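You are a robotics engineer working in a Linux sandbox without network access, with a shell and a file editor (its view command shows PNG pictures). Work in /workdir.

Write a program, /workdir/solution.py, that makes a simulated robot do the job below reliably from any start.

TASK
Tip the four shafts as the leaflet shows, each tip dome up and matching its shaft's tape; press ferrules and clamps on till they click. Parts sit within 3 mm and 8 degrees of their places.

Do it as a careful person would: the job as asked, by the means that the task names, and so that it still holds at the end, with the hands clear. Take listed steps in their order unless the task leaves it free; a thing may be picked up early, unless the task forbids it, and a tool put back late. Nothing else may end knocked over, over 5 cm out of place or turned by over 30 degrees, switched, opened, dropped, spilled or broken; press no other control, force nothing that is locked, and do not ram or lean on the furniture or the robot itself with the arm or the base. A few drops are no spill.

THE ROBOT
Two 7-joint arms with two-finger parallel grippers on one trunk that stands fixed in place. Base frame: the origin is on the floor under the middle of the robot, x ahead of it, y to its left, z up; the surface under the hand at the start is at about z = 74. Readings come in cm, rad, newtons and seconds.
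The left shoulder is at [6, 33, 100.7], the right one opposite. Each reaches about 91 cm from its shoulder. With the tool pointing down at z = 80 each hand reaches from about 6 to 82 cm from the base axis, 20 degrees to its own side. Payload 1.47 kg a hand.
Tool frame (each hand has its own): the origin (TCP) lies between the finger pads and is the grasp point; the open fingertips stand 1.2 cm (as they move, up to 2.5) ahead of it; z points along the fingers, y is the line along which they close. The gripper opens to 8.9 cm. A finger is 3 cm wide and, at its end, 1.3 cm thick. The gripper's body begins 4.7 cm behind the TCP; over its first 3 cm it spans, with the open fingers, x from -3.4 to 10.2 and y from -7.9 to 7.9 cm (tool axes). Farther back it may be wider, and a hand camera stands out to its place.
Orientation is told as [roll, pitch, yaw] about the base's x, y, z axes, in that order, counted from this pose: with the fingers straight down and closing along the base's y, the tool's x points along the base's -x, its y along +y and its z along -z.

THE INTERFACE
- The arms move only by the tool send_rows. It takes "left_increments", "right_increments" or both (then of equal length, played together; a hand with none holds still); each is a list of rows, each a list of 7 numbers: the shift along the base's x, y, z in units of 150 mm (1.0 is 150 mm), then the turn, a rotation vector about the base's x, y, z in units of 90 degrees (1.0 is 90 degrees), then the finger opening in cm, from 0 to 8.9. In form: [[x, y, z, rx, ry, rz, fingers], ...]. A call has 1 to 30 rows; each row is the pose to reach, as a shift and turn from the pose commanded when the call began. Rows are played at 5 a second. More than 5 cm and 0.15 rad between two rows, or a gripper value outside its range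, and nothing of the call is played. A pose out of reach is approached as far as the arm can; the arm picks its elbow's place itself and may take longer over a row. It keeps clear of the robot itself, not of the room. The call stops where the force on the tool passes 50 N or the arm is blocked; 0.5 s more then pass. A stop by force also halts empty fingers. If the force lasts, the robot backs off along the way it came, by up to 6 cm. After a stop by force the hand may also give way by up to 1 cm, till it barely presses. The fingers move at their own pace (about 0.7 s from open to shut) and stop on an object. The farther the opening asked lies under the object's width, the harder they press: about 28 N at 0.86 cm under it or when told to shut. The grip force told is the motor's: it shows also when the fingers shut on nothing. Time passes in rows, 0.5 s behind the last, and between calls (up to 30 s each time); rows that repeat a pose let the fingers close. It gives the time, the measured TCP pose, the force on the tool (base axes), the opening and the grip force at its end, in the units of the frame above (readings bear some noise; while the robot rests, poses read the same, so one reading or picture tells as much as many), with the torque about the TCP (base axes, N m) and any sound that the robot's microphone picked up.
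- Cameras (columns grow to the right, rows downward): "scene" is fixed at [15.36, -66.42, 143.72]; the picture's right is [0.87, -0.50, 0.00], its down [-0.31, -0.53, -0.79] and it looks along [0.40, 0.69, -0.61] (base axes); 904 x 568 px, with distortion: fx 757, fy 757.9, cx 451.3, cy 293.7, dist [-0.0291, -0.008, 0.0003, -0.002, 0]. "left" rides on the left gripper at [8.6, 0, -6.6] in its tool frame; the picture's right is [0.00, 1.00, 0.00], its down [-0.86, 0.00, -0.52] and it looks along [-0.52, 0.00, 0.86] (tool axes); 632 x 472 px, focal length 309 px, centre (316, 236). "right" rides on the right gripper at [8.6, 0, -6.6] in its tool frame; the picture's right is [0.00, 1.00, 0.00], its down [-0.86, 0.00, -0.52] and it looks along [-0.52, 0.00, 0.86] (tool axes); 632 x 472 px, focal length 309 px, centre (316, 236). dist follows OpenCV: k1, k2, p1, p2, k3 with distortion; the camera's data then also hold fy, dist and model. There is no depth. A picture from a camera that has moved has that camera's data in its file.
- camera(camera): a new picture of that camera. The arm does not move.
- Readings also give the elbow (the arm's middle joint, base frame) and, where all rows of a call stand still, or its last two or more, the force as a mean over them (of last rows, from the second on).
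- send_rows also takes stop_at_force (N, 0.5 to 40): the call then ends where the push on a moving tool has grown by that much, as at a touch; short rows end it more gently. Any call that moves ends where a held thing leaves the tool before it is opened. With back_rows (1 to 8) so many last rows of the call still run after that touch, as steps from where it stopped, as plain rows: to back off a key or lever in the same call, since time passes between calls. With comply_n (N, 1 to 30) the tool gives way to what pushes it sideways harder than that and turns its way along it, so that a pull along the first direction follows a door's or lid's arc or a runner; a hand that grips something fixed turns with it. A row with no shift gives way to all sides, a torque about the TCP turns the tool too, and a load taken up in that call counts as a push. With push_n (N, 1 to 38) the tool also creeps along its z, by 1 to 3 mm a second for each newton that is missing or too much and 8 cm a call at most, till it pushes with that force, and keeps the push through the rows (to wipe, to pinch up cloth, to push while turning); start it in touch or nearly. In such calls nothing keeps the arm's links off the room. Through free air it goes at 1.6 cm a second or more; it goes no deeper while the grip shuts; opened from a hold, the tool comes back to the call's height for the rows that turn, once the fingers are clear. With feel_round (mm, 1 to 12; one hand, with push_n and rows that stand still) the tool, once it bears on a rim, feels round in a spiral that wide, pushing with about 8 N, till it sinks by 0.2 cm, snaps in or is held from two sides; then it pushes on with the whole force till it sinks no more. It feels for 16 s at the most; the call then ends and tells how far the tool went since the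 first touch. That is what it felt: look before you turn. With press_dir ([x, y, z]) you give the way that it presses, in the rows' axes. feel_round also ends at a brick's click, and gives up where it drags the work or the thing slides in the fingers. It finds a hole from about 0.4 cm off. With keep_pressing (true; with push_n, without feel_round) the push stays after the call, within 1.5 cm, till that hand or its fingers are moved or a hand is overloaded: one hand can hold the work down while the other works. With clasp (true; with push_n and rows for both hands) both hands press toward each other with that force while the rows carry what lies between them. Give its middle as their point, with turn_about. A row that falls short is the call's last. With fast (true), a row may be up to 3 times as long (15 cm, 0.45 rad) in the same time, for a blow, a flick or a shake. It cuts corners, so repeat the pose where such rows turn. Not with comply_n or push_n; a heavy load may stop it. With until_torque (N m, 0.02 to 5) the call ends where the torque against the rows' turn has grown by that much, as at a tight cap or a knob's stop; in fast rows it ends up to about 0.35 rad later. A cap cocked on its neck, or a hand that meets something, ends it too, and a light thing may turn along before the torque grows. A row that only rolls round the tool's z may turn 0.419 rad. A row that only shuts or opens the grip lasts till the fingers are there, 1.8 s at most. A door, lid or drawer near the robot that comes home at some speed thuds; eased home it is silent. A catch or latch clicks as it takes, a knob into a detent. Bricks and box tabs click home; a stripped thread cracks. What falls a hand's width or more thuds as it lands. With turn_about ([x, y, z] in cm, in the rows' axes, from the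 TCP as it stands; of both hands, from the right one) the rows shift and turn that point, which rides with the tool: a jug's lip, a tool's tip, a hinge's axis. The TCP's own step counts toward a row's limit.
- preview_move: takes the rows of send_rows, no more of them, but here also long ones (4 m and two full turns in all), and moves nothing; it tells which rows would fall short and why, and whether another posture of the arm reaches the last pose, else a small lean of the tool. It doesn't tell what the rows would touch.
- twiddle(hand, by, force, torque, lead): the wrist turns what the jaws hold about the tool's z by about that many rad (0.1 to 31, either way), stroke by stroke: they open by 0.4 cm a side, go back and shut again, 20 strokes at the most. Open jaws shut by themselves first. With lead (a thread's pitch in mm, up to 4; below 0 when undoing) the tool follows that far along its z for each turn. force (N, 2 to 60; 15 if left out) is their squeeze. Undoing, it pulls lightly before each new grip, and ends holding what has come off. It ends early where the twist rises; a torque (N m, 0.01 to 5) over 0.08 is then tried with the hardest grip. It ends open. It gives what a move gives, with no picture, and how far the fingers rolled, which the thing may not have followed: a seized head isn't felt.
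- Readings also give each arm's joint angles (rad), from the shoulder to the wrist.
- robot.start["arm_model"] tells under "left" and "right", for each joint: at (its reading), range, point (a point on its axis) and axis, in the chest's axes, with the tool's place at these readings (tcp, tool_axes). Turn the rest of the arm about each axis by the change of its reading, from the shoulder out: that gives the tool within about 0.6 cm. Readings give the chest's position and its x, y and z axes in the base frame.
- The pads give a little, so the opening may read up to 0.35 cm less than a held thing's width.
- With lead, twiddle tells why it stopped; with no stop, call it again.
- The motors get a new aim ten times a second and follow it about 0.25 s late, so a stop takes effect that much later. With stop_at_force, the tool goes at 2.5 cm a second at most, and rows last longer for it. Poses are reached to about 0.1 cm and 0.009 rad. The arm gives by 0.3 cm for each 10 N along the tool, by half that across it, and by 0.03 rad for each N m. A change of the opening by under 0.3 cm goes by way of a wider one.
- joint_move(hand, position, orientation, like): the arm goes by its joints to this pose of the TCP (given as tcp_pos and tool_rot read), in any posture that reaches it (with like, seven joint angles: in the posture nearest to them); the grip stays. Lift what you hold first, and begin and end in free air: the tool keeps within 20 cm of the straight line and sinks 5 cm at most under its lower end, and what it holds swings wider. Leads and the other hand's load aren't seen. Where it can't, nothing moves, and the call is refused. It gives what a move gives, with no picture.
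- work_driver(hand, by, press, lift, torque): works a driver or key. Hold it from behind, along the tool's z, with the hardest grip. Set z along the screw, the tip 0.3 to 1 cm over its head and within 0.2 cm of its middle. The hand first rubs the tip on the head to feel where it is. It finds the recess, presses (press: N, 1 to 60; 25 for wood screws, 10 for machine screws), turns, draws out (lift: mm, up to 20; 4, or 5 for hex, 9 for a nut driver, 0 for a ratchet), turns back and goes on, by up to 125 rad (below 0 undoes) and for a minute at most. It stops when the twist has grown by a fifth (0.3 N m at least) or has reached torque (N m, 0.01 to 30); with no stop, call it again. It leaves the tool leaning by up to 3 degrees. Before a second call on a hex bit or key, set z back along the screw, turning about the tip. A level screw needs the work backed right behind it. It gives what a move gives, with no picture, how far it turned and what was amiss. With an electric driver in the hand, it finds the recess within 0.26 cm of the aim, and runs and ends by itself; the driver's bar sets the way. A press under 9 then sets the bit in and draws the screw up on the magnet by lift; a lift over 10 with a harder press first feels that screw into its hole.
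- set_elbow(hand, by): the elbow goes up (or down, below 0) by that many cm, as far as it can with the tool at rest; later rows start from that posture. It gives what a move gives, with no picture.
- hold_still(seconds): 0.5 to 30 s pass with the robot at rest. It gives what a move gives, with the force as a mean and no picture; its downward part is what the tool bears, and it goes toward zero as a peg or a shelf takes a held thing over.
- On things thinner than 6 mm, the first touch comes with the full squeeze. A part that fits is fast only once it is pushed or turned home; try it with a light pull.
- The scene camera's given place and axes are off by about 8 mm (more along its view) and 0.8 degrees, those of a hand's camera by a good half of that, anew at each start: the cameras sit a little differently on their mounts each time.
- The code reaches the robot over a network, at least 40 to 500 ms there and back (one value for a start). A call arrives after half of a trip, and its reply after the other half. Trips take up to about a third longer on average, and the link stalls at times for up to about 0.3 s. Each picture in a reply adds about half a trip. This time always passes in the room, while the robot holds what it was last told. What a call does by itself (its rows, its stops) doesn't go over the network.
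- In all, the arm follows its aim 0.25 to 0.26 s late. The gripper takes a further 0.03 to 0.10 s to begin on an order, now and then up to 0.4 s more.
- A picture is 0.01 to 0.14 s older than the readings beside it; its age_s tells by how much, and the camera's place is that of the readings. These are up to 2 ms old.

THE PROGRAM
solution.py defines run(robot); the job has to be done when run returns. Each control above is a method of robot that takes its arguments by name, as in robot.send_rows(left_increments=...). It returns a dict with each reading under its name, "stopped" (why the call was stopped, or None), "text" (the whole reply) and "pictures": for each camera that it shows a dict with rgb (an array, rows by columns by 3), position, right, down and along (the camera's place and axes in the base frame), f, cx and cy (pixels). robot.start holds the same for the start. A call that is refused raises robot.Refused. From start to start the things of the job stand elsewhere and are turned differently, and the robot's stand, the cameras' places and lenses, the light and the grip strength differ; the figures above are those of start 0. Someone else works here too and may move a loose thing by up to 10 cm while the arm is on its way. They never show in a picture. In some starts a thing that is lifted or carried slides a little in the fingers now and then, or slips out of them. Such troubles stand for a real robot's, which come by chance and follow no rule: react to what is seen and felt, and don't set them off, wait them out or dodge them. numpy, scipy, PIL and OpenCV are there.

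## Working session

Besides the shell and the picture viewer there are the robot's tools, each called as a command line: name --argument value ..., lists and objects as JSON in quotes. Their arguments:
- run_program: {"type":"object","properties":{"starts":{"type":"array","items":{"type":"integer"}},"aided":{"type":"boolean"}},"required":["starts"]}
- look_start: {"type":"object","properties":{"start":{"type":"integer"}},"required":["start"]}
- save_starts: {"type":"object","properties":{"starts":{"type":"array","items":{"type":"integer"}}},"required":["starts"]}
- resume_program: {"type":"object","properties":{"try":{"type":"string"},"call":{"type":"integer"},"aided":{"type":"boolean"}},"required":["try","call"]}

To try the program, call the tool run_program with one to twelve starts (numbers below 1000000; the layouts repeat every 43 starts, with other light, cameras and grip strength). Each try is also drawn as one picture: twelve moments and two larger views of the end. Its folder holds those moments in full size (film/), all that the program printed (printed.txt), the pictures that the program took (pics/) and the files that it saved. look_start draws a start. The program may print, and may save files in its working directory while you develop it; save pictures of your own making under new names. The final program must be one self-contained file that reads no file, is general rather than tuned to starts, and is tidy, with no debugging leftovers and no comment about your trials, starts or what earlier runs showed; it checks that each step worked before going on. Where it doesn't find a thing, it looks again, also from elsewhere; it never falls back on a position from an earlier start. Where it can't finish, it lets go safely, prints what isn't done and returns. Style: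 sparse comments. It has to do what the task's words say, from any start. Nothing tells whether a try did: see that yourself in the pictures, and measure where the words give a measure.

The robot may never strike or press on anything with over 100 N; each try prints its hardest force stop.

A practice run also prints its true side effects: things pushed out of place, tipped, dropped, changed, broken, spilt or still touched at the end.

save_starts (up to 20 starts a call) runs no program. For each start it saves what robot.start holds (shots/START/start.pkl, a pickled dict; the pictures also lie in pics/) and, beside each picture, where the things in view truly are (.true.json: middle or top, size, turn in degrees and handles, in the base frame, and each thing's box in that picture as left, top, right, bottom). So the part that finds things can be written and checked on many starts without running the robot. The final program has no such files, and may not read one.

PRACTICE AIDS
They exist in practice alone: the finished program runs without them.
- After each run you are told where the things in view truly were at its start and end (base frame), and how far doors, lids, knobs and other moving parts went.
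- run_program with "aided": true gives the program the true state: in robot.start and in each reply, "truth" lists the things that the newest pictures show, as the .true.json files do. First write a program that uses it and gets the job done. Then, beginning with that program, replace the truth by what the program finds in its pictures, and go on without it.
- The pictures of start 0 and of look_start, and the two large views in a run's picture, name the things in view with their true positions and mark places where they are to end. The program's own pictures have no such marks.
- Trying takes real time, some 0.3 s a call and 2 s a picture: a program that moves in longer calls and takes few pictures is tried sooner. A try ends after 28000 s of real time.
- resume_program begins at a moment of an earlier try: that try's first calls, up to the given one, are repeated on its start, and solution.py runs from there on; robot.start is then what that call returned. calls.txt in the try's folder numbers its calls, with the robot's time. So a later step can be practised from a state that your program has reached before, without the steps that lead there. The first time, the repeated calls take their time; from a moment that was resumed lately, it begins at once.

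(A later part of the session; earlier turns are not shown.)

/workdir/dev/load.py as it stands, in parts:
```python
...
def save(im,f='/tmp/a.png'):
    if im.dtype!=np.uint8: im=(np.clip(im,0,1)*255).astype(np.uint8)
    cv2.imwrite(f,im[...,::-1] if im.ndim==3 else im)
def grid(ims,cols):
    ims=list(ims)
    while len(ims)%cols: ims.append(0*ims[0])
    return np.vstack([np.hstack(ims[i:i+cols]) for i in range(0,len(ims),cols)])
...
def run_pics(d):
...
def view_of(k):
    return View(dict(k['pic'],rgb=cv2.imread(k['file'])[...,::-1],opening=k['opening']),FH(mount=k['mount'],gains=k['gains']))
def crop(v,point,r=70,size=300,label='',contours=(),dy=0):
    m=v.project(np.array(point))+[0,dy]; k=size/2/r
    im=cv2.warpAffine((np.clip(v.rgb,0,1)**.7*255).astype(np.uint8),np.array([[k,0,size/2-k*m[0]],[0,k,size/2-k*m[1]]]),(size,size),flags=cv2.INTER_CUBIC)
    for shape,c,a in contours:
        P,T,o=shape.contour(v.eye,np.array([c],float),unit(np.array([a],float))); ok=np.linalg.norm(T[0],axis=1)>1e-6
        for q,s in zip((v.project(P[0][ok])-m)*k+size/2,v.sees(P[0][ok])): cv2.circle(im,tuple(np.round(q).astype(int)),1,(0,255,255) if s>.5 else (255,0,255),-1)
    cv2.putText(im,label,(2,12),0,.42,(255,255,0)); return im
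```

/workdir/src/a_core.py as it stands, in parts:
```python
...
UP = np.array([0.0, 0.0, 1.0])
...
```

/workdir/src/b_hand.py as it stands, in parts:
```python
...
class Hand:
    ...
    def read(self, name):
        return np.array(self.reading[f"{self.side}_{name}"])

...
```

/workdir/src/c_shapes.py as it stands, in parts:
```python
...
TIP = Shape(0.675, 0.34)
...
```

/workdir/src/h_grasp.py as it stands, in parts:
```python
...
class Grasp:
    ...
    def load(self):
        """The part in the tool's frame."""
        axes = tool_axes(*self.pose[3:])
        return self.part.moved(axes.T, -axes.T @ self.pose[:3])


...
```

```bash
cd /workdir; cat src/j_job*; cat dev/dev.py; cat dev/report.py
```

```text
SHAFT_SHAPES = (SHAFT, FERRULED_SHAFT, TIPPED_SHAFT, SHAFT_FOOT)
TIP_SEAT = STACK_TOPS[1] + TIP.half
# Views of a shaft's top, as the hand's tilt, the camera's elevation and its distance.
LEVEL_VIEWS = [(50, 7, 12), (40, 6.5, 14), (55, 9, 11)]
WINDOW_VIEWS = [(25, 22, 15), (10, 37, 15)]


def sight_shafts(view, station, shaft):
    """Where the view shows the foot of a shaft, judged from the whole row."""
    def score(shifts):
        sums = 0
        for k, (foot, stack) in enumerate(zip(station.shafts, station.stacks)):
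            contour = SHAFT_SHAPES[stack].contour(view.eye, foot + shifts, UP + 0 * shifts)
            sums = sums + np.array(view.match(contour)) * (2 if k == shaft else 1)
        return sums[0] / (sums[1] + 20) - 0.1 * (shifts ** 2).sum(1)

    shift, value = max((maximise(score, np.zeros(3), [spread] * 3, 12) for spread in (0.08, 0.2)), key=lambda fit: fit[1])
    note("  shafts", shift, round(value, 2))  # DEV
    return station.shafts[shaft] + shift


def sight_load(view, load):
    """The held part in the tool's frame, as the view shows it."""
    def varied(changes):
        return load.centre + changes[:, :3], Rotation.from_rotvec(np.outer(changes[:, 3], [0, 1, 0])).apply(load.axis)

    def score(changes):
        centres, axes = varied(changes)
        doubt = np.log1p((changes / [0.3, 0.08, 0.1, 0.02]) ** 2).sum(1)
        return shape_score([view], load.shape, view.tcp + centres @ view.tool.T, axes @ view.tool.T, load.kind) - 0.008 * doubt

    fits = [maximise(score, [0, 0, slid, 0], np.array([0.1, 0.05, 0.05, 0.01]) * wide, 12) for slid, wide in ((0, 0.6), (0, 1.5), (0, 4), (0.6, 3))]
    change, value = max(fits, key=lambda fit: fit[1])
    note("  load", load.kind, change * [1, 1, 1, 57], round(value, 2))  # DEV
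    (centre,), (axis,) = varied(change[None])
    return Part(load.kind, centre, axis, value)


def shows_tip_in_clamp(view, foot):
    """Whether the clamp's windows show something much darker than the ferrule where the tip belongs."""
    toward = heading(view.eye - foot)
    wall = foot + np.array([0.66 * turn(toward + angle)[:, 0] for angle in range(-55, 56, 5)])
    tip, ferrule = (np.percentile(view.colour(wall[:, None] + np.outer(heights, UP)).min(-1).mean(1), 85) for heights in ((7.9, 8.0, 8.1), (6.9, 7.2, 7.5)))
    note("  window", round(tip, 2), round(ferrule, 2))  # DEV
    return tip < 0.65 * ferrule


class Job(Handler):
    def __init__(self, robot):
        super().__init__(robot)
        self.carried, self.failures, self.searches, self.given_up = None, [], 0, set()

    def hover(self, shaft, height):
        """Brings the held part's foot to this height over the top of the shaft."""
        hand, load = self.hand, self.hand.grasp.load
        for yaw in self.station.yaw + hand.left * np.array([0, 0, 15, 30, -15, 50, 70]):
            foot = tool_axes(yaw, 0) @ (load.centre - load.shape.half * load.axis)
            if self.try_travel(np.array([*(self.station.top(shaft) + height * UP - foot), yaw, 0])):
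                hand.trim()
                return self.check_hold()
            self.untwist()
        self.failures.append((hand, self.station.top(shaft)))
        raise Trouble("no way to the shaft")

    def aim(self, shaft, heights):
        """Looks and comes down to each height in turn; returns where the TCP will be when part and shaft meet."""
        hand, station, contacts = self.hand, self.station, []
        hand.move([hand.pose], hold=3)
        for height in heights + heights[-1:] * 2:
            view = hand.look()
            load = sight_load(view, hand.grasp.load)
            held = load.moved(view.tool, view.tcp)
            view.hide_behind([held.solid()])
            top = sight_shafts(view, station, shaft) + station.top(shaft) - station.shafts[shaft]
            contacts.append(hand.pose[:3] + top - held.centre + held.shape.half * held.axis)
            note("aim", contacts[-1] - hand.pose[:3], contacts[-1], truth_near(held.centre), held.centre)  # DEV
            contact = np.median(contacts, 0)
            hand.move([[*(contact + height * UP), *hand.pose[3:]]], step=0.5, hold=2)
            self.check_hold()
            if len(contacts) >= len(heights) and np.linalg.norm((contacts[-1] - contact)[:2]) < 0.08:
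                break
        return contact, load

    def fit_ferrule(self, shaft):
        hand = self.hand
        self.hover(shaft, 1.3)
        self.aim(shaft, [0.8, 0.5])
        hand.lower(2.0, step=0.2)
        if not hand.snapped:
            hand.press(12, 1, feel_round=4)
        hand.press(12 if hand.snapped else 16)
        if not hand.snapped:
            hand.shift(3 * UP, step=0.5)
            raise Trouble("the ferrule did not click")
        self.let_go(3)

    def tip_offset(self, shaft):
        """How far the tip is seen to sit from the shaft's axis; infinite if it is not seen there."""
        hand, view = self.hand, self.hand.look()
        if hand.grasp:
            view.hide_behind([hand.grasp.load.moved(view.tool, view.tcp).solid()])
        seat = sight_shafts(view, self.station, shaft) + TIP_SEAT * UP
        tip = Part(self.station.tapes[shaft], seat, UP, 0)
        centre, score = sight_part(view, tip, 0.6)
        note("  tip on shaft", centre - seat, round(score, 2), truth_near(seat))  # DEV
        return np.linalg.norm(centre - seat) if score > 0.38 and has_its_colour([view], tip) else np.inf

    def centre_tip(self, middle, squeeze):
        """Two pinches at right angles, on tip and ferrule together, centre the one on the other."""
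        hand = self.hand
        level, yaw = middle[2] + finger_reach(1.4) - 1.1, hand.pose[3]
        for pinch in (yaw + 90 * hand.left, yaw):
            hand.move([[*middle[:2], level + 2.2, *hand.pose[3:]], [*middle[:2], level + 2.2, pinch, 0]])
            hand.trim()
            hand.move([[*middle[:2], level + 2.0, pinch, 0]], hold=0)
            if hand.lower(2.0, step=0.4):
                raise Trouble("the fingers met the tip")
            for width in (squeeze, 1.7, 2.8):
                hand.grip(width)
        hand.shift(2.5 * UP, step=1.0)

    def fit_tip(self, shaft):
        hand = self.hand
        self.hover(shaft, 1.3)
        _, load = self.aim(shaft, [0.7, 0.4])
        if not hand.lower(1.0, step=0.12, force=3):
            raise Trouble("the tip did not meet the ferrule")
        hand.shift(0.05 * UP, hold=0)
        middle = hand.pose[:3] + hand.axes @ load.centre
        self.let_go(1.0)
        for squeeze in (0.75, 0.45):
            self.centre_tip(middle, squeeze)
            offset = self.tip_offset(shaft)
            if not 0.14 < offset < 0.6:
                break
        if offset > 0.25:
            raise Trouble("the tip does not sit in the middle")

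    def doubt_tip(self, shaft, axis=UP):
        """Counts the shaft's tip as loose again."""
        station = self.station
        station.stacks[shaft] = 1
        self.parts.append(Part(station.tapes[shaft], station.shafts[shaft] + TIP_SEAT * UP, axis, 0, known_way=axis[2] < 0))

    def side_view(self, shaft, attitudes):
        """A picture of the shaft's top from the side, by whichever hand gets there."""
        seat = self.station.shafts[shaft] + TIP_SEAT * UP
        for hand in sorted(self.hands, key=lambda hand: hand is not self.hand):
            self.use(hand)
            self.open_to(OPEN)
            self.untwist()
            for (tilt, rise, distance), swing in itertools.product(attitudes, (0, -20, 20, -40)):
                yaw, rise = self.station.yaw + swing * hand.left, np.radians(rise)
                pose = camera_pose(seat + distance * turn(yaw) @ [-np.cos(rise), 0, np.sin(rise)], yaw, tilt)
                if self.is_free(pose, self.airspace()) and self.try_travel(pose):
                    return hand.look()
        raise Trouble("no way to look at the shaft from the side")

    def check_dome(self, shaft):
        """Looks at the tip's profile; if its flat side is up, it must come off again."""
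        votes = 0
        for first in range(len(LEVEL_VIEWS)):
            view = self.side_view(shaft, LEVEL_VIEWS[first:] + LEVEL_VIEWS[:first])
            votes += dome_profile(view, Part(self.station.tapes[shaft], sight_shafts(view, self.station, shaft) + (TIP_SEAT + 0.05) * UP, UP, 0))
            note("DOME", len(KEPT) - 1, self.station.tapes[shaft], round(votes, 2), truth_near(self.station.top(shaft)))  # DEV
            if abs(votes) > 0.5:
                break
        if votes < 0:
            self.doubt_tip(shaft, -UP)

    def press_shut(self, level):
        """Presses with the shut fingers on a clamp whose top is at this level."""
        hand = self.hand
        hand.grip(0)
        hand.lower(hand.pose[2] - finger_reach(0) - level + 0.5, step=0.25)
        hand.press(14)
        hand.shift(2.5 * UP, step=1.0)

    def fit_clamp(self, shaft):
        hand = self.hand
        for nudge in (0, 0.1, -0.1, 0):
            self.hover(shaft, 2.4)
            if self.tip_offset(shaft) > 0.3:
                self.doubt_tip(shaft)
                raise Trouble("the tip is not in its place")
            contact, _ = self.aim(shaft, [1.0, 0.6, 0.4])
            if nudge:
                hand.shift(nudge * hand.axes[:, 0])
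            hand.lower(2.0, step=0.15, force=3)
            depth = contact[2] - hand.pose[2]
            note("CLAMP first", round(depth, 2))  # DEV
            if depth < 1.3:
                depth = contact[2] - hand.press(8, 5)
                note("CLAMP pressed", round(depth, 2))  # DEV
            if 0.5 < depth < 1.3:
                # The ring is round the tip: set free between the fingers, the clamp finds its own way down.
                hand.grip(hand.held_width + 0.4)
                hand.trim()
                hand.move([[*hand.pose[:2], self.station.table + STACK_TOPS[3] + 0.9 + finger_reach(2), *hand.pose[3:]]], hold=2)
                hand.grip(hand.held_width - 0.55)
                note("CLAMP freed", hand.opening)  # DEV
                if not self.holds():
                    hand.grasp = None
                    self.press_shut(self.station.table + STACK_TOPS[3])
                    break
            elif depth >= 1.3:
                hand.lower(4.0 - depth, step=0.25, force=5)
                hand.press(12)
                if not hand.snapped:
                    hand.press(18)
                note("CLAMP end", round(contact[2] - hand.pose[2], 2), hand.snapped)  # DEV
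                if hand.snapped:
                    self.let_go(3)
                    break
            hand.move([[*hand.pose[:2], contact[2] + 2.4, *hand.pose[3:]]], step=0.3)
        if not hand.snapped:
            raise Trouble("the clamp did not click")

    def check_clamp(self, shaft):
        """Looks whether the tip is still under the clamp; if not, the clamp must come off again."""
        station, view = self.station, self.side_view(shaft, WINDOW_VIEWS)
        if not shows_tip_in_clamp(view, sight_shafts(view, station, shaft)):
            self.parts.append(Part("clamp", station.top(shaft) - CLAMP.half * UP, UP, 0))
            station.stacks[shaft] = 1
            raise Trouble("there is no tip under the clamp")

    def fit(self, shaft):
        hand, station = self.hand, self.station
        kind, stack = hand.grasp.part.kind, station.stacks[shaft]
        perch = Part(kind, station.top(shaft) + shape_of(kind).half * UP, UP, 0)
        try:
            (self.fit_ferrule, self.fit_tip, self.fit_clamp)[stack](shaft)
        except Trouble:
            if hand.snapped and hand.grasp:
                self.let_go(3)
            if not self.holds():
                self.parts.append(perch)
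            raise
        station.stacks[shaft] += 1
        if stack:
            (self.check_dome if stack == 1 else self.check_clamp)(shaft)

    def choose(self, shaft):
        """The part to deal with next for this shaft, or None if none is known."""
        station, perched = self.station, self.perched()
        own = [part for part in perched if station.is_on(shaft, part.centre)]
        if own:
            return max(own, key=lambda part: part.centre[2] + part.shape.half)

        def effort(part):
            failed = sum(np.linalg.norm(place - part.centre) < 1.5 for _, place in self.failures)
            return 20 * (part.lean > 10 and (part.lean < 170 or part.known_way)) + 30 * failed + np.linalg.norm(part.centre - station.top(shaft))

        found = [part for part in self.parts if part.kind == station.needs(shaft)[0] and part not in perched]
        return self.carried if self.carried in found else min(found, key=effort, default=None)

    def search(self):
        """Looks the place over again, more widely each time, and then with the other hand."""
        if self.searches % 3 == 2:
            self.use(self.hands[self.hand is self.hands[0]])
        self.survey(2 * (self.searches % 3))
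        self.searches += 1

    def step(self, shaft):
        """Does the next thing that brings the shaft on, with the hand that suits it best."""
        part, goal = self.choose(shaft), self.station.top(shaft)
        if part is None:
            return self.search()

        def fitness(hand):
            here, there = (sum(other is hand and np.linalg.norm(place - point) < 1.5 for other, place in self.failures) for point in (part.centre, goal))
            return 9 * reaches(hand, part.centre) + 2 * reaches(hand, goal) + (hand is self.hand) - 2.5 * here - 1.5 * there

        self.use(max(self.hands, key=fitness))
        try:
            if part in self.parts:
                self.deal_with(part, shaft)
        except OutOfReach as trouble:
            note("REACH", trouble)  # DEV
            self.failures.append((self.hand, part.centre))
        return None

    def deal_with(self, part, shaft):
        station = self.station
        if not self.inspect(part):
            self.mistakes.append(part)
            self.parts.remove(part)
            return None if station.is_on(shaft, part.centre) else self.search()
        self.searches = 0
        self.untwist()
        if part.lean < 10 or part.lean > 170:
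            part.axis = UP * np.sign(part.axis[2])
            for level in station.table + np.array([0, 1, 3, STACK_TOPS[1]]):
                if abs(part.bottom - level) < 0.25 and (part.shape is not TIP or part.lean < 10):
                    part.centre[2] = level + part.shape.half
        ready = part.lean < 10 and part.kind == station.needs(shaft)[0] and reaches(self.hand, station.top(shaft))
        for limit in (CLEAN, BOLD):
            if grasp := ready and self.first_in_reach(self.clear_grasps(part, fitting_grasps(self.hand, part), limit)):
                self.take(grasp)
                return self.fit(shaft)
            if self.move_part(part, limit):
                self.carried = self.parts[-1]
                return None
            if limit == CLEAN and self.make_room(part):
                return None
        raise OutOfReach(f"no way to grip the {part.kind}")

    def recover(self):
        """Gets the hand clear and empty, and looks the place over again."""
        hand = self.hand
        if not self.holds():
            hand.grasp = None
            hand.grip(max(hand.width, hand.opening + 0.8))
        self.rise()
        if hand.grasp:
            self.untwist()
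            self.set_down()
        self.survey()

    def work(self):
        station, troubled = self.station, False
        for stack, shaft in itertools.product(range(3), range(4)):
            for _ in range(30):
                if station.stacks[shaft] > stack or shaft in self.given_up:
                    break
                try:
                    note("=====", stack, shaft, self.hand.reading["t"])  # DEV
                    if troubled:
                        self.recover()
                        troubled = False
                    self.step(shaft)
                except (Trouble, self.hand.robot.Refused) as trouble:
                    note("TROUBLE", trouble)  # DEV
                    print("Going on after trouble:", trouble)
                    troubled = True
                if self.searches > 8:
                    break
            if station.stacks[shaft] <= stack:
                self.given_up.add(shaft)
                self.searches = 0

    def finish(self):
        """Lets go of anything held and takes the hand away."""
        hand = self.hand
        if self.holds():
            try:
                self.rise()
                self.set_down()
            except Trouble:
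                hand.lower(hand.pose[2] - self.station.table, step=0.5)
                self.let_go(3)
        self.park(hand)


def run(robot):
    job = Job(robot)
    try:
        for hand in job.hands:
            job.park(hand)
        job.find_rack()
        job.use(job.hands[int(job.station.middle[1] > 2)])
        job.work()
    except (Trouble, robot.Refused) as trouble:
        print("Stopped:", trouble)
    try:
        job.finish()
    except (Trouble, robot.Refused) as trouble:
        print("The hand could not be parked:", trouble)
    if not job.station or not job.station.tapes:
        print("Not done: no shaft was tipped.")
    elif job.station.wanted():
        for shaft, tape in enumerate(job.station.tapes):
            if needs := job.station.needs(shaft):
                print(f"Not done: the shaft with the {tape} tape lacks its", ", ".join(kind + " tip" * (kind == tape) for kind in needs))
    else:
        print("All four shafts are tipped and clamped.")
import atexit, pickle, re, time
np.set_printoptions(suppress=True, precision=2, linewidth=250)
LOG = open("log.txt", "w")
KEPT = []


def note(*things):
    print(*[round(float(t), 2) if isinstance(t, (float, np.floating)) else t for t in things], file=LOG, flush=True)


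def brief(text):
    return [re.sub(r"; the commanded.*|stopped in|\(\w+ hand\)|the force on the tool changed by as much as was ", "", line)[:150] for line in text.split("\n")
            if line.startswith(("heard", "stopped")) or "went since" in line or "out of reach" in line]


def keep(hand, reply):
    picture = dict(reply["pictures"][hand.side])
    picture.pop("rgb")
    truth = reply.get("truth")
    load = hand.grasp and (hand.grasp.load.kind, hand.grasp.load.centre, hand.grasp.load.axis)
    KEPT.append(dict(side=hand.side, pic=picture, mount=hand.mount.copy(), gains=hand.gains, opening=hand.opening, pose=hand.pose.copy(), load=load,
                     truth=truth["things"] if isinstance(truth, dict) else truth, t=hand.reading["t"]))
    note(f"    [pic {len(KEPT) - 1}]", hand.pose, hand.reading[hand.side + "_joint angles"])
    with open("kept.pkl", "ab") as file:
        pickle.dump(KEPT[-1], file)


def truth_near(point):
    things = [t for t in KEPT[-1]["truth"] or [] if t["name"].endswith(("cue tip", "ferrule", "tip clamp"))]
    if not things:
        return ""
    t = min(things, key=lambda t: np.linalg.norm(np.array(t["centre"]) - point))
    return f"<{t['name'].split()[0]} {t['centre']} {t['tilt']}>"
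import sys,glob,re,pickle,collections
for d in [d for a in sys.argv[1:] for d in sorted(glob.glob(f'/workdir/runs/{a}*'))]:
    L=open(d+'/log.txt').read().split('\n'); last={}; f=open(d+'/kept.pkl','rb'); n=0
    while True:
        try: k=pickle.load(f); n+=1
        except EOFError: break
        for t in k['truth'] or []:
            if 'cue tip' in t['name']: last[t['name'].split()[0]]=(t['centre'],t['tilt'])
    c=collections.Counter(' '.join(l.split()[:2]) if l.startswith(('plan move','make room')) else l.split()[0] for l in L if l.strip())
    print('#',d.split('/')[-1],'pics',n,{k:c[k] for k in ('stock','ready','untwist','preview','plan move','make room','slide')},[l for l in L if l.startswith('stock')][0][6:42])
    print('  ',last)
    stage=''
    for l in L:
        if l.startswith('====='): stage=l[6:]
        if l.startswith(('TROUBLE','REACH')) or 'thud' in l or (l.startswith('stock') and 'missing []' not in l): print('   ',stage,l[:150])
    print('   domes',[l.split()[3]+'/'+l.split()[-1].strip('>') for l in L if l.startswith('DOME')])
    print('   clamps',[l.split()[1][0]+l.split()[2] for l in L if l.startswith('CLAMP')],'intruder',max(float(l.split()[1]) for l in L if l.startswith('  intruder')))
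    print('  ',open(d+'/printed.txt').read().strip().split('\n')[-1])
```

```bash
cd /workdir; python3 dev/report.py 023; grep -n "CLAMP\|=====\|heard\|window" runs/023_start1/log.txt | tail -50 | cut -c1-220
```

```text
# 023_start1 pics 138 {'stock': 2, 'ready': 2, 'untwist': 1, 'preview': 1, 'plan move': 1, 'make room': 0, 'slide': 0} ['black', 'green', 'brown', 'blue'] 
   {'blue': ([44.3, 20.5, 82.1], 0), 'brown': ([44.3, 13.5, 82.1], 0), 'green': ([44.3, 6.5, 82.1], 0), 'black': ([44.3, -0.5, 82.1], 0)}
   domes ['1.38/0', '1.39/0', '1.23/0', '1.4/0']
   clamps ['f1.6', 'e3.5', 'f1.6', 'e3.47', 'f0.18', 'p0.9', 'f1.49', 'f0.14', 'p0.27', 'f0.94', 'p2.26', 'e3.45'] intruder 0.0
   All four shafts are tipped and clamped.
# 023_start11 pics 130 {'stock': 1, 'ready': 1, 'untwist': 1, 'preview': 0, 'plan move': 2, 'make room': 0, 'slide': 0} ['black', 'green', 'brown', 'blue'] 
   {'blue': ([44.3, 10.4, 82.1], 0), 'brown': ([44.3, 3.5, 82.1], 0), 'green': ([44.3, -3.5, 82.1], 0), 'black': ([44.3, -10.5, 82.1], 0)}
   domes ['0.98/0', '1.12/0', '1.02/0', '1.28/0']
   clamps ['f0.43', 'p1.69', 'e3.67', 'f0.27', 'p2.38', 'e3.53', 'f0.4', 'p2.38', 'e3.39', 'f1.6', 'e3.5'] intruder 0.0
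   All four shafts are tipped and clamped.
# 023_start18 pics 137 {'stock': 1, 'ready': 1, 'untwist': 4, 'preview': 0, 'plan move': 1, 'make room': 0, 'slide': 0} ['black', 'green', 'brown', 'blue'] 
   {'blue': ([44.3, 10.5, 82.1], 0), 'brown': ([44.3, 3.5, 82.1], 0), 'green': ([44.3, -3.5, 82.1], 0), 'black': ([44.3, -10.5, 82.1], 0)}
   domes ['0.32/0', '0.69/0', '0.88/0', '0.65/0', '1.32/0']
   clamps ['f1.6', 'e3.71', 'f0.45', 'p2.39', 'e3.69', 'f0.39', 'p2.49', 'e3.58', 'f-0.01', 'p0.22', 'f0.15', 'p0.41', 'f1.02', 'p3.03', 'e3.55'] intruder 0.0
   All four shafts are tipped and clamped.
# 023_start23 pics 216 {'stock': 6, 'ready': 1, 'untwist': 3, 'preview': 0, 'plan move': 3, 'make room': 0, 'slide': 1} ['black', 'green', 'brown', 'blue'] 
   {'blue': ([49.3, 10.5, 82.1], 0), 'brown': ([49.3, 3.5, 82.1], 0), 'green': ([49.3, -3.6, 82.1], 0), 'black': ([49.3, -10.5, 82.1], 0)}
    1 2 598.0 TROUBLE the part is not where it was
    1 2 650.0 TROUBLE the part is not where it was
    1 2 744.6 TROUBLE the part is not where it was
    1 2 845.1 TROUBLE the part is not where it was
   domes ['1.42/0', '1.63/0', '1.02/0', '-0.38/180', '-1.3/180', '1.27/0']
   clamps ['f0.2', 'p1.45', 'e3.67', 'f0.43', 'p2.43', 'e3.51', 'f0.29', 'p2.27', 'e3.6', 'f0.26', 'p1.75', 'e3.53'] intruder 0.0
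   All four shafts are tipped and clamped.
# 023_start28 pics 148 {'stock': 1, 'ready': 1, 'untwist': 2, 'preview': 0, 'plan move': 5, 'make room': 1, 'slide': 0} ['black', 'green', 'brown', 'blue'] 
   {'blue': ([44.3, 10.5, 82.1], 0), 'brown': ([44.3, 3.5, 82.1], 0), 'green': ([44.4, -3.5, 82.1], 0), 'black': ([44.3, -10.5, 82.1], 0)}
   domes ['0.62/0', '1.31/0', '0.74/0', '1.66/0']
   clamps ['f1.6', 'e3.62', 'f1.08', 'p2.95', 'e3.49', 'f1.6', 'e3.45', 'f1.6', 'e3.55'] intruder 0.0
   All four shafts are tipped and clamped.
# 023_start5 pics 140 {'stock': 1, 'ready': 1, 'untwist': 3, 'preview': 0, 'plan move': 4, 'make room': 0, 'slide': 0} ['black', 'green', 'brown', 'blue'] 
   {'blue': ([44.3, 10.5, 82.1], 0), 'brown': ([44.3, 3.5, 82.1], 0), 'green': ([44.3, -3.5, 82.1], 0), 'black': ([44.3, -10.5, 82.1], 0)}
   domes ['1.03/0', '1.3/0', '0.62/0', '1.47/0']
   clamps ['f0.32', 'p2.26', 'e3.44', 'f1.02', 'p2.94', 'e3.62', 'f1.6', 'e3.43', 'f1.6', 'e3.66'] intruder 0.0
   All four shafts are tipped and clamped.
41:===== 0 0 69.0
62:  rows {'stop_at_force': 4} 155.4 [45.39 -0.59 83.09] [ 0.1  1.6 -0.8] ['heard: snap', ' row 10 : asked']
64:===== 0 1 161.4
86:  rows {'push_n': 12, 'feel_round': 4} 216.0 [44.7   6.56 83.06] [ 0.3 -0.1  1. ] ['the left tool went since the first touch: [-0.07, 0.11, -1.33]', 'heard: snap', ' row 2 : it sank and bears again, or is held from tw
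88:===== 0 2 221.7
109:  rows {'stop_at_force': 4} 270.8 [44.05 13.38 83.58] [ 0.5 -0.5 -2.5] ['heard: snap', ' row 10 : asked']
111:===== 0 3 276.3
133:  rows {'push_n': 12, 'feel_round': 4} 326.3 [44.2  20.5  83.07] [0.1 0.6 0.3] ['the left tool went since the first touch: [-0.03, 0.02, -0.09]', 'heard: snap', ' row 2 : it sank and bears again, or is held from two 
135:===== 1 0 331.9
165:===== 1 1 419.4
194:===== 1 2 501.1
223:===== 1 3 581.4
252:===== 2 0 665.0
281:CLAMP first 1.6
282:  rows {'stop_at_force': 5} 720.1 [44.41 -0.55 84.52] [-0.6  0.1  0.6] ['heard: snap', ' row 10 : asked']
284:CLAMP end 3.5 True
287:  window 0.13 0.49
288:===== 2 1 729.7
317:CLAMP first 1.6
318:  rows {'stop_at_force': 5} 784.3 [44.21  6.58 84.39] [-0.9 -1.3  0.1] ['heard: snap', ' row 10 : asked']
320:CLAMP end 3.47 True
323:  window 0.12 0.5
324:===== 2 2 793.6
343:===== 2 2 831.6
373:CLAMP first 0.18
375:CLAMP pressed 0.9
376:CLAMP freed 1.49
377:  rows {'stop_at_force': 4} 919.5 [44.29 13.64 86.02] [-0.2 -0.8  0.7] ['heard: snap', ' row 5 : asked']
381:  window 0.04 0.36
382:===== 2 3 926.5
397:===== 2 3 970.7
427:CLAMP first 0.14
429:CLAMP pressed 0.27
447:CLAMP first 0.94
449:CLAMP pressed 2.26
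450:  rows {'stop_at_force': 5} 1040.8 [44.46 20.46 84.55] [ 0.2 -0.7 -0.4] ['heard: snap', ' row 7 : asked']
452:CLAMP end 3.45 True
455:  window 0.11 0.43
```

```bash
cd /workdir; grep -n "brown\|TROUBLE\|hover\|=====\|plan\|DOME\|slide" runs/023_start23/log.txt | grep -v "^[0-9]*:   [a-z]" | sed -n 40,150p | cut -c1-200; cat dev/load.py
```

```text
270:stock ['black', 'green', 'brown', 'blue'] 11.4 [34.64 -0.15 74.    0.55] 0 missing [] 
284:  top votes brown [ 0.01 -0.01  1.  ] [1.]
285:inspect 3 brown [44.89  8.04 74.35] [ 0.01 -0.01  1.  ] 1 0.5 True <brown [44.9, 8.1, 74.4] 0>
287:  top votes brown [-0.01  0.06  1.  ] [1.]
288:inspect 4 brown [44.95  8.04 74.36] [-0.01  0.06  1.  ] 3 0.51 True <brown [44.9, 8.1, 74.4] 0>
289:  colour brown 1.0
290:plan 2.85 [  44.1     8.04   76.75 -180.      0.  ] [0.85 0.   2.41] 2.85
294:hover [-0.38 -0.01  0.  ] 0.02 [-0.01 -0.16 -0.12] <brown [44.9, 8.1, 74.4] 0>
295:TROUBLE the part is not where it was
296:===== 1 2 744.6
305:stock ['black', 'green', 'brown', 'blue'] 11.4 [34.67 -0.05 74.    0.53] 0 missing [] 
319:  top votes brown [-0.02  0.    1.  ] [1.]
320:inspect 3 brown [44.91  7.97 74.32] [-0.02  0.    1.  ] 1 0.51 True <brown [44.9, 8.1, 74.4] 0>
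321:  colour brown 1.0
322:plan 4.87 [  44.06    7.97   76.75 -180.      0.  ] [0.85 0.   2.41] 2.85
326:hover [-0.38 -0.02  0.  ] 0.06 [ 0.14 -0.04 -0.1 ] <brown [44.9, 8.1, 74.4] 0>
327:TROUBLE the part is not where it was
328:===== 1 2 845.1
337:stock ['black', 'green', 'brown', 'blue'] 11.4 [34.65 -0.15 74.    0.52] 7 missing [] 
352:  top votes brown [-0.   -0.01  1.  ] [1.]
353:inspect 3 brown [44.84  8.01 74.29] [-0.   -0.01  1.  ] 0 0.5 True <brown [44.9, 8.1, 74.4] 0>
355:  top votes brown [-0.03 -0.03  1.  ] [1.]
356:inspect 4 brown [44.87  8.04 74.28] [-0.03 -0.03  1.  ] 2 0.51 True <brown [44.9, 8.1, 74.4] 0>
357:  colour brown 1.0
358:plan 6.76 [  44.03    8.19   76.75 -190.      0.  ] [ 0.85 -0.    2.41] 2.85
362:hover [-0.07  0.12  0.  ] 0.12 [ 0.08 -0.03  0.04] <brown [44.9, 8.1, 74.4] 0>
363:TROUBLE the part is not where it was
364:===== 1 2 965.8
373:stock ['black', 'green', 'brown', 'blue'] 11.4 [34.7 -0.1 74.   0.5] 11 missing [] 
386:  top votes brown [-0.05  0.02  1.  ] [1.]
387:inspect 3 brown [44.93  8.05 74.35] [-0.05  0.02  1.  ] 3 0.53 True <brown [44.9, 8.1, 74.4] 0>
388:  colour brown 1.0
389:plan 8.54 [44.08  8.05 76.75  0.    0.  ] [-0.85  0.    2.41] 2.85
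393:hover [-0.23 -0.15  0.  ] 0.25 [-0.18 -0.12 -0.02] <brown [44.9, 8.1, 74.4] 0>
396:  load brown [-0.23 -0.   -0.    0.04] 0.48
398:aim [-0.41  0.01 -1.22] [48.1   3.48 84.53] <brown [49.6, 3.5, 83.5] 1> [49.77  3.39 83.2 ]
400:  load brown [-0.24 -0.01  0.01  0.06] 0.49
402:aim [ 0.09 -0.03 -0.74] [48.19  3.45 84.49] <brown [49.1, 3.5, 83.0] 1> [49.33  3.5  82.8 ]
406:  tip on shaft [-0.03 -0.04  0.  ] 0.62 <brown [49.3, 3.4, 82.1] 0>
407:  colour brown 1.0
410:DOME 142 brown 1.02 <brown [49.3, 3.4, 82.1] 0>
411:===== 1 3 1104.8
424:plan 0.66 [ 31.83  12.9   76.75 -80.     0.  ] [0.   0.   2.41] 2.85
428:hover [ 0.13 -0.14  0.  ] 0.46 [ 0.16 -0.06 -0.04] <blue [31.8, 12.9, 74.4] 180>
445:DOME 153 blue -0.38 <blue [49.3, 10.4, 82.1] 180>
448:DOME 154 blue -1.3 <blue [49.3, 10.4, 82.1] 180>
449:===== 1 3 1201.1
462:plan move True 1.26 [ 49.65   9.12  84.37 -75.   -60.  ] [-1.3  0.   2.3] gap 0.07 75.0 [  38.25   -4.53   77.8  -150.     15.  ] [36.65 -5.45 75.67] [-0.87 -0.5  -0.  ]
465:hover [-0.08 -0.1   0.  ] 0.68 [-0.07 -0.1   0.  ] <blue [49.3, 10.4, 82.1] 180>
469:===== 1 3 1269.7
476:plan move True 1.25 [35.96 -5.95 77.78 33.    5.  ] [-1.1  0.   2.2] gap 0.17 -67.88 [  35.25   -5.83   77.57 -165.    -62.88] [36.65 -5.45 75.34] [0. 0. 1.]
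480:hover [-0.16 -0.17  0.  ] 0.6 [-0.   -0.16 -0.16] <blue [36.9, -5.2, 75.7] 90>
484:===== 1 3 1322.7
492:plan 0.18 [ 36.47  -5.53  77.75 -90.     0.  ] [0.   0.   2.41] 2.85
496:hover [ 0.02 -0.03  0.  ] 0.65 [0.16 0.06 0.06] <blue [36.4, -5.5, 75.4] 0>
513:DOME 175 blue 1.27 <blue [49.3, 10.5, 82.1] 0>
514:===== 2 0 1410.4
521:plan 0.24 [  43.87   -9.17   79.5  -180.      0.  ] [0.45 0.   3.2 ] 3.56
525:hover [ 0.11 -0.06  0.  ] 0.44 [ 0.11 -0.12 -0.03] <orange [44.3, -9.2, 76.3] 0>
553:===== 2 1 1474.4
560:plan 0.01 [  35.79    3.52   80.5  -200.      0.  ] [0.  0.  3.2] 3.56
564:hover [ 0.22 -0.11  0.  ] 0.42 [ 0.07 -0.16 -0.15] <orange [35.8, 3.6, 77.3] 0>
592:===== 2 2 1533.2
599:plan 0.03 [  31.47   -0.77   80.5  -200.      0.  ] [0.  0.  3.2] 3.56
603:hover [0.1  0.05 0.  ] 0.46 [ 0.07  0.04 -0.1 ] <orange [31.5, -0.7, 77.3] 0>
607:  tip on shaft [-0.04 -0.03  0.  ] 0.54 <brown [49.3, 3.4, 82.1] 0>
608:  colour brown 1.0
631:===== 2 3 1593.7
638:plan 0.0 [  29.14   15.67   79.5  -180.      0.  ] [0.  0.  3.2] 3.56
642:hover [0.32 0.01 0.  ] 0.38 [ 0.19 -0.04 -0.06] <orange [29.2, 15.7, 76.3] 0>
import glob,pickle,json,numpy as np,cv2,time,sys
np.set_printoptions(suppress=True,precision=2,linewidth=200)
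for f in sorted(glob.glob('/workdir/src/*.py')): exec(compile(open(f).read(),f,'exec'))
class FH:
    def __init__(s,side='right',w=8.9,mount=None,gains=None):
        s.side=side; s.mount=np.zeros(6) if mount is None else mount; s.gains=np.ones(3) if gains is None else gains; s.reading={side+'_width':w}
def save(im,f='/tmp/a.png'):
    if im.dtype!=np.uint8: im=(np.clip(im,0,1)*255).astype(np.uint8)
    cv2.imwrite(f,im[...,::-1] if im.ndim==3 else im)
def grid(ims,cols):
    ims=list(ims)
    while len(ims)%cols: ims.append(0*ims[0])
    return np.vstack([np.hstack(ims[i:i+cols]) for i in range(0,len(ims),cols)])
def dataset(d):
    D=pickle.load(open(d+'/data.pkl','rb'))
    for e in D['data']: e['pic']['rgb']=cv2.imdecode(e['pic']['rgb'],1); e['pic']['opening']=8.9
    return D
SETS={int(d.split('start')[1]):d for d in sorted(glob.glob('/workdir/runs/009_*')+glob.glob('/workdir/runs/010_*'))}
def true_rack(D):
    O=D['rack'][1]; return np.array([round((O[0]-4.3)/5)*5+4.3,round(O[1]/5)*5,74])
def things(e): return e['truth']['things'] if isinstance(e['truth'],dict) else e['truth']
def prepared(s):
    D=dataset(SETS[s]); O=true_rack(D); h=FH()
    try: h.mount=pickle.load(open(f'/tmp/mm{s}.pkl','rb'))
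    except OSError: fit_mount(h,[e['pic'] for e in D['data'][:9]]); pickle.dump(h.mount,open(f'/tmp/mm{s}.pkl','wb'))
    bp=np.array([[u,v,1] for u in np.arange(-16.5,-7,.5) for v in np.arange(-10,10,.5)])+O
    vs=[View(e['pic'],h) for e in D['data'] if e['name']=='survey']
    h.gains=np.array([.73,.66,.52])/np.median(np.vstack([v.colour(bp)[v.sees(bp)>.99] for v in vs]),0)
    for e in D['data']: e['v']=View(e['pic'],h)
    D['O']=O; D['survey']=[e['v'] for e in D['data'] if e['name']=='survey']; D['over']=[e['v'] for e in D['data'] if e['name']=='over']
    D['cloud']=align(D['survey'])[0]
    T={}
    for e in D['data'][:9]:
        for t in things(e):
            if t['name'].endswith(('cue tip','ferrule','tip clamp')): T[(t['name'],tuple(t['centre']))]=t
    D['parts']=list(T.values())
    for t in D['parts']: t['kind']=t['name'].split()[0] if 'cue' in t['name'] else t['name'].split()[-1]; t['close']=[e['v'] for e in D['data'] if e['name']==('close',t['name'],tuple(t['centre']))]
    return D
def draw(v,shape,c,a=UP,size=200,R=None,label='',extra=()):
    P,T,o=shape.contour(v.eye,np.array([c],float),unit(np.array([a],float))); P,T,o=P[0],T[0],o[0]; ok=np.linalg.norm(T,axis=1)>1e-6
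    u=v.project(P[ok]); t=unit(v.project(P[ok]+.01*T[ok])-u); n=t[:,::-1]*[1,-1]*o[ok][:,None]
    m=(u.min(0)+u.max(0))/2; r=R or (u.max(0)-u.min(0)).max()/2*1.35+3; k=size/2/r
    im=cv2.warpAffine((np.clip(v.rgb,0,1)**.8*255).astype(np.uint8),np.array([[k,0,size/2-k*m[0]],[0,k,size/2-k*m[1]]]),(size,size),flags=cv2.INTER_CUBIC)
    for q,d in zip((u-m)*k+size/2,n):
        cv2.line(im,tuple(np.round(q).astype(int)),tuple(np.round(q+4*d).astype(int)),(0,255,255))
    cv2.putText(im,label,(2,12),0,.42,(255,255,0)); return im
def note(*a): pass
def run_pics(d):
    K=[]; f=open(d+'/kept.pkl','rb')
    while True:
        try: K.append(pickle.load(f))
        except EOFError: break
    files=[x for x in sorted(glob.glob(d+'/pics/*.png'),key=lambda x:int(x.split('/')[-1].split('_')[0])) if not x.split('/')[-1].startswith('000_')]
    assert len(files)>=len(K),(len(files),len(K))
    for k,x in zip(K,files): k['file']=x
    return K
def view_of(k):
    return View(dict(k['pic'],rgb=cv2.imread(k['file'])[...,::-1],opening=k['opening']),FH(mount=k['mount'],gains=k['gains']))
def crop(v,point,r=70,size=300,label='',contours=(),dy=0):
    m=v.project(np.array(point))+[0,dy]; k=size/2/r
    im=cv2.warpAffine((np.clip(v.rgb,0,1)**.7*255).astype(np.uint8),np.array([[k,0,size/2-k*m[0]],[0,k,size/2-k*m[1]]]),(size,size),flags=cv2.INTER_CUBIC)
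    for shape,c,a in contours:
        P,T,o=shape.contour(v.eye,np.array([c],float),unit(np.array([a],float))); ok=np.linalg.norm(T[0],axis=1)>1e-6
        for q,s in zip((v.project(P[0][ok])-m)*k+size/2,v.sees(P[0][ok])): cv2.circle(im,tuple(np.round(q).astype(int)),1,(0,255,255) if s>.5 else (255,0,255),-1)
    cv2.putText(im,label,(2,12),0,.42,(255,255,0)); return im
```

```bash
cd /workdir; sed -n 200,296p runs/023_start23/log.txt | grep -v "^   [a-z]" | cut -c1-150 | grep -n "pic\|hover\|plan\|slide\|TROUB\|inspect" | sed 's/\] \[[^]]*\]$/]/' | tail -70; grep -B1 "^hover" runs/023_start23/log.txt | cut -c1-60 | grep -A1 pic | paste - - - | cut -c1-140
```

```text
1:hover [ 0.03 -0.02  0.  ] 0.51 [ 0.02 -0.07 -0.01] <green [38.6, -14.2, 74.4] 0>
3:    [pic 64] [49.36 -3.54 85.81  0.01  0.  ]
7:    [pic 65] [49.27 -3.59 85.12  0.01  0.  ]
12:    [pic 66] [49.32 -3.57 85.96  0.01  0.  ]
16:    [pic 67] [48.02 -3.55 85.9   0.01 50.  ]
20:    [pic 68] [46.03  8.02 83.39  0.   10.  ]
21:    [pic 69] [  44.66    6.96   83.39 -105.     10.  ]
22:    [pic 70] [  44.47    8.84   85.6  -240.      0.  ]
24:inspect 3 brown [44.88  8.   74.32] [-0. -0.  1.] 0 0.5 True <brown [44.9, 8.1, 74.4] 0>
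26:plan 0.4 [ 31.31   2.91  77.74 -89.93   0.  ] [0.   0.   2.39] 2.7
27:    [pic 71] [ 31.31   2.91  83.38 -89.93   0.  ]
29:slide [-1.8 -0.   0. ] 1.12 [-0.6 -0.7 -0.3]
30:    [pic 72] [ 31.35 -17.3   88.4  -90.   -40.5 ]
31:    [pic 73] [ 47.35 -17.3   88.4  -90.   -40.5 ]
32:    [pic 74] [ 47.35  -8.93  88.88 -90.   -31.5 ]
33:    [pic 75] [ 31.35  -8.93  88.88 -90.   -31.5 ]
34:    [pic 76] [ 31.35  -0.47  89.61 -90.   -22.5 ]
35:    [pic 77] [ 47.35  -0.47  89.61 -90.   -22.5 ]
36:    [pic 78] [ 47.35   8.13  90.57 -90.   -13.5 ]
37:    [pic 79] [ 31.35   8.13  90.57 -90.   -13.5 ]
40:    [pic 80] [ 44.91   6.93  83.38 -90.    10.  ]
41:    [pic 81] [45.96  8.31 83.38 15.   10.  ]
42:    [pic 82] [ 45.96   7.74  83.38 -15.    10.  ]
44:inspect 3 brown [44.93  8.12 74.31] [-0.04  0.01  1.  ] 2 0.52 True <brown [44.9, 8.1, 74.4] 0>
46:plan 0.78 [44.08  8.12 76.75  0.    0.  ] [-0.85  0.    2.41] 2.85
47:    [pic 83] [44.08  8.12 83.37  0.    0.  ]
49:    [pic 84] [44.08  8.12 77.78  0.    0.  ]
50:hover [-0.2  0.   0. ] 0.16 [-0.07  0.   -0.13] <brown [44.9, 8.1, 74.4] 0>
51:TROUBLE the part is not where it was
53:    [pic 85] [ 31.35 -17.3   88.4  -90.   -40.5 ]
54:    [pic 86] [ 47.35 -17.3   88.4  -90.   -40.5 ]
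55:    [pic 87] [ 47.35  -8.93  88.88 -90.   -31.5 ]
56:    [pic 88] [ 31.35  -8.93  88.88 -90.   -31.5 ]
57:    [pic 89] [ 31.35  -0.47  89.61 -90.   -22.5 ]
58:    [pic 90] [ 47.35  -0.47  89.61 -90.   -22.5 ]
59:    [pic 91] [ 47.35   8.13  90.57 -90.   -13.5 ]
60:    [pic 92] [ 31.35   8.13  90.57 -90.   -13.5 ]
62:    [pic 93] [ 44.85   6.88  83.36 -90.    10.  ]
63:    [pic 94] [45.9   8.26 83.36 15.   10.  ]
64:    [pic 95] [  44.18    8.65   85.58 -225.      0.  ]
66:inspect 3 brown [44.89  8.04 74.35] [ 0.01 -0.01  1.  ] 1 0.5 True <brown [44.9, 8.1, 74.4] 0>
67:    [pic 96] [  43.22    6.37   87.34 -135.    -15.  ]
69:inspect 4 brown [44.95  8.04 74.36] [-0.01  0.06  1.  ] 3 0.51 True <brown [44.9, 8.1, 74.4] 0>
71:plan 2.85 [  44.1     8.04   76.75 -180.      0.  ] [0.85 0.   2.41] 2.85
72:    [pic 97] [  44.1     8.04   83.37 -180.      0.  ]
74:    [pic 98] [  44.1     8.04   77.78 -180.      0.  ]
75:hover [-0.38 -0.01  0.  ] 0.02 [-0.01 -0.16 -0.12] <brown [44.9, 8.1, 74.4] 0>
76:TROUBLE the part is not where it was
    [pic 18] [  28.81    2.96   79.96 -180.      0.  ] [-0.1	hover [ 0.1  -0.04  0.  ] 0.47 [-0.02 -0.13 -0.08] <white [2	--
    [pic 25] [ 42.07  14.66  78.96 -90.     0.  ] [0.129, 1.	hover [ 0.14 -0.13  0.  ] 0.49 [ 0.09 -0.1  -0.  ] <white [4	--
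    [pic 32] [  26.07    9.9    78.96 -180.      0.  ] [0.21	hover [-0.02 -0.14  0.  ] 0.38 [ 0.   -0.06 -0.11] <white [2	--
    [pic 39] [  25.67   -7.85   78.56 -236.29  -55.  ] [-1.1	hover [ 0.08 -0.02  0.  ] 0.73 [0.02 0.05 0.04] <white [26.7	--
    [pic 46] [38.47 -5.33 79.96  0.    0.  ] [-0.686, 1.035,	hover [-0.24 -0.07  0.  ] 0.32 [-0.06 -0.09 -0.14] <white [3	--
    [pic 53] [ 28.69 -15.18  77.78 -90.     0.  ] [-1.234, 0	hover [0.04 0.25 0.  ] 0.51 [-0.01  0.03 -0.03] <black [28.7	--
    [pic 63] [  38.59  -14.26   77.78 -110.      0.  ] [-0.9	hover [ 0.03 -0.02  0.  ] 0.51 [ 0.02 -0.07 -0.01] <green [3	--
    [pic 84] [44.08  8.12 77.78  0.    0.  ] [-0.166, 1.215,	hover [-0.2  0.   0. ] 0.16 [-0.07  0.   -0.13] <brown [44.9	--
    [pic 98] [  44.1     8.04   77.78 -180.      0.  ] [0.06	hover [-0.38 -0.01  0.  ] 0.02 [-0.01 -0.16 -0.12] <brown [4	--
    [pic 111] [  44.06    7.97   77.78 -180.      0.  ] [0.8	hover [-0.38 -0.02  0.  ] 0.06 [ 0.14 -0.04 -0.1 ] <brown [4	--
    [pic 125] [  44.03    8.19   77.78 -190.      0.  ] [-0.	hover [-0.07  0.12  0.  ] 0.12 [ 0.08 -0.03  0.04] <brown [4	--
    [pic 138] [44.08  8.05 77.78  0.    0.  ] [-0.168, 1.236	hover [-0.23 -0.15  0.  ] 0.25 [-0.18 -0.12 -0.02] <brown [4	--
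    [pic 149] [ 31.83  12.9   77.78 -80.     0.  ] [0.019, 1	hover [ 0.13 -0.14  0.  ] 0.46 [ 0.16 -0.06 -0.04] <blue [31	--
    [pic 161] [ 49.65   9.12  85.58 -75.   -60.  ] [-0.625, 	hover [-0.08 -0.1   0.  ] 0.68 [-0.07 -0.1   0.  ] <blue [49	--
    [pic 166] [35.96 -5.95 79.6  33.    5.  ] [-0.78, 1.108,	hover [-0.16 -0.17  0.  ] 0.6 [-0.   -0.16 -0.16] <blue [36.	--
    [pic 171] [ 36.47  -5.53  78.78 -90.     0.  ] [-0.675, 	hover [ 0.02 -0.03  0.  ] 0.65 [0.16 0.06 0.06] <blue [36.4,	--
    [pic 180] [  43.87   -9.17   81.7  -180.      0.  ] [-0.	hover [ 0.11 -0.06  0.  ] 0.44 [ 0.11 -0.12 -0.03] <orange [	--
    [pic 190] [  35.79    3.52   82.7  -200.      0.  ] [-0.	hover [ 0.22 -0.11  0.  ] 0.42 [ 0.07 -0.16 -0.15] <orange [	--
    [pic 200] [  31.47   -0.77   82.7  -200.      0.  ] [-0.	hover [0.1  0.05 0.  ] 0.46 [ 0.07  0.04 -0.1 ] <orange [31.	--
    [pic 210] [  29.14   15.67   81.7  -180.      0.  ] [0.5	hover [0.32 0.01 0.  ] 0.38 [ 0.19 -0.04 -0.06] <orange [29.	
```

```bash
cd /workdir; cat > /tmp/t.py <<'E'
exec(open('/workdir/dev/load.py').read())
K=run_pics('/workdir/runs/023_start23')
c=[44.9,8.05,74.34]
ims=[crop(view_of(K[i]),c,60,300,str(i),[(TIP,c,UP)]) for i in (83,84,97,98,111,125,138,80)]
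c=[31.8,12.9,74.5]
ims+=[crop(view_of(K[i]),c,40,300,str(i)) for i in range(143,151)]
save(grid(ims,4))
E
OMP_NUM_THREADS=1 python3 /tmp/t.py; sed -n 411,428p runs/023_start23/log.txt | cut -c1-170
```

```text
===== 1 3 1104.8
    [pic 143] [32.89 12.83 83.5   0.   10.  ] [-0.04, 1.066, 1.454, 1.946, -1.297, 1.34, -1.292]
    [pic 144] [  31.25   11.88   83.5  -120.     10.  ] [0.084, 0.927, 1.269, 1.778, -0.859, 1.349, 0.564]
    [pic 145] [  31.25   13.77   83.5  -240.     10.  ] [0.059, 0.602, 1.045, 2.035, -0.531, 0.759, 2.424]
  top votes blue [-0.   -0.02  1.  ] [0.33]
inspect 3 blue [31.82 12.9  74.42] [-0.   -0.02  1.  ] 1 0.65 False <blue [31.8, 12.9, 74.4] 180>
    [pic 146] [  29.46   12.9    87.4  -180.    -15.  ] [0.103, 0.492, 1.19, 2.056, -0.878, 0.995, 1.763]
  top votes blue [-0.04  0.02  1.  ] [0.36]
inspect 4 blue [31.84 12.88 74.5 ] [-0.04  0.02  1.  ] 3 0.67 False <blue [31.8, 12.9, 74.4] 180>
    [pic 147] [ 32.31  12.05  85.84 -60.     0.  ] [-0.091, 0.96, 1.433, 1.909, -1.016, 1.267, -0.408]
  top votes blue [ 0.02  0.03 -1.  ] [-0.28]
inspect 5 blue [31.83 12.9  74.55] [-0.02 -0.03  1.  ] 2 0.68 False <blue [31.8, 12.9, 74.4] 180>
  colour blue 1.0
plan 0.66 [ 31.83  12.9   76.75 -80.     0.  ] [0.   0.   2.41] 2.85
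    [pic 148] [ 31.83  12.9   83.37 -80.     0.  ] [-0.028, 0.944, 1.34, 1.909, -1.011, 1.192, -0.056]
  intruder 0.0
    [pic 149] [ 31.83  12.9   77.78 -80.     0.  ] [0.019, 1.016, 1.234, 1.925, -1.108, 1.107, -0.014]
hover [ 0.13 -0.14  0.  ] 0.46 [ 0.16 -0.06 -0.04] <blue [31.8, 12.9, 74.4] 180>
```

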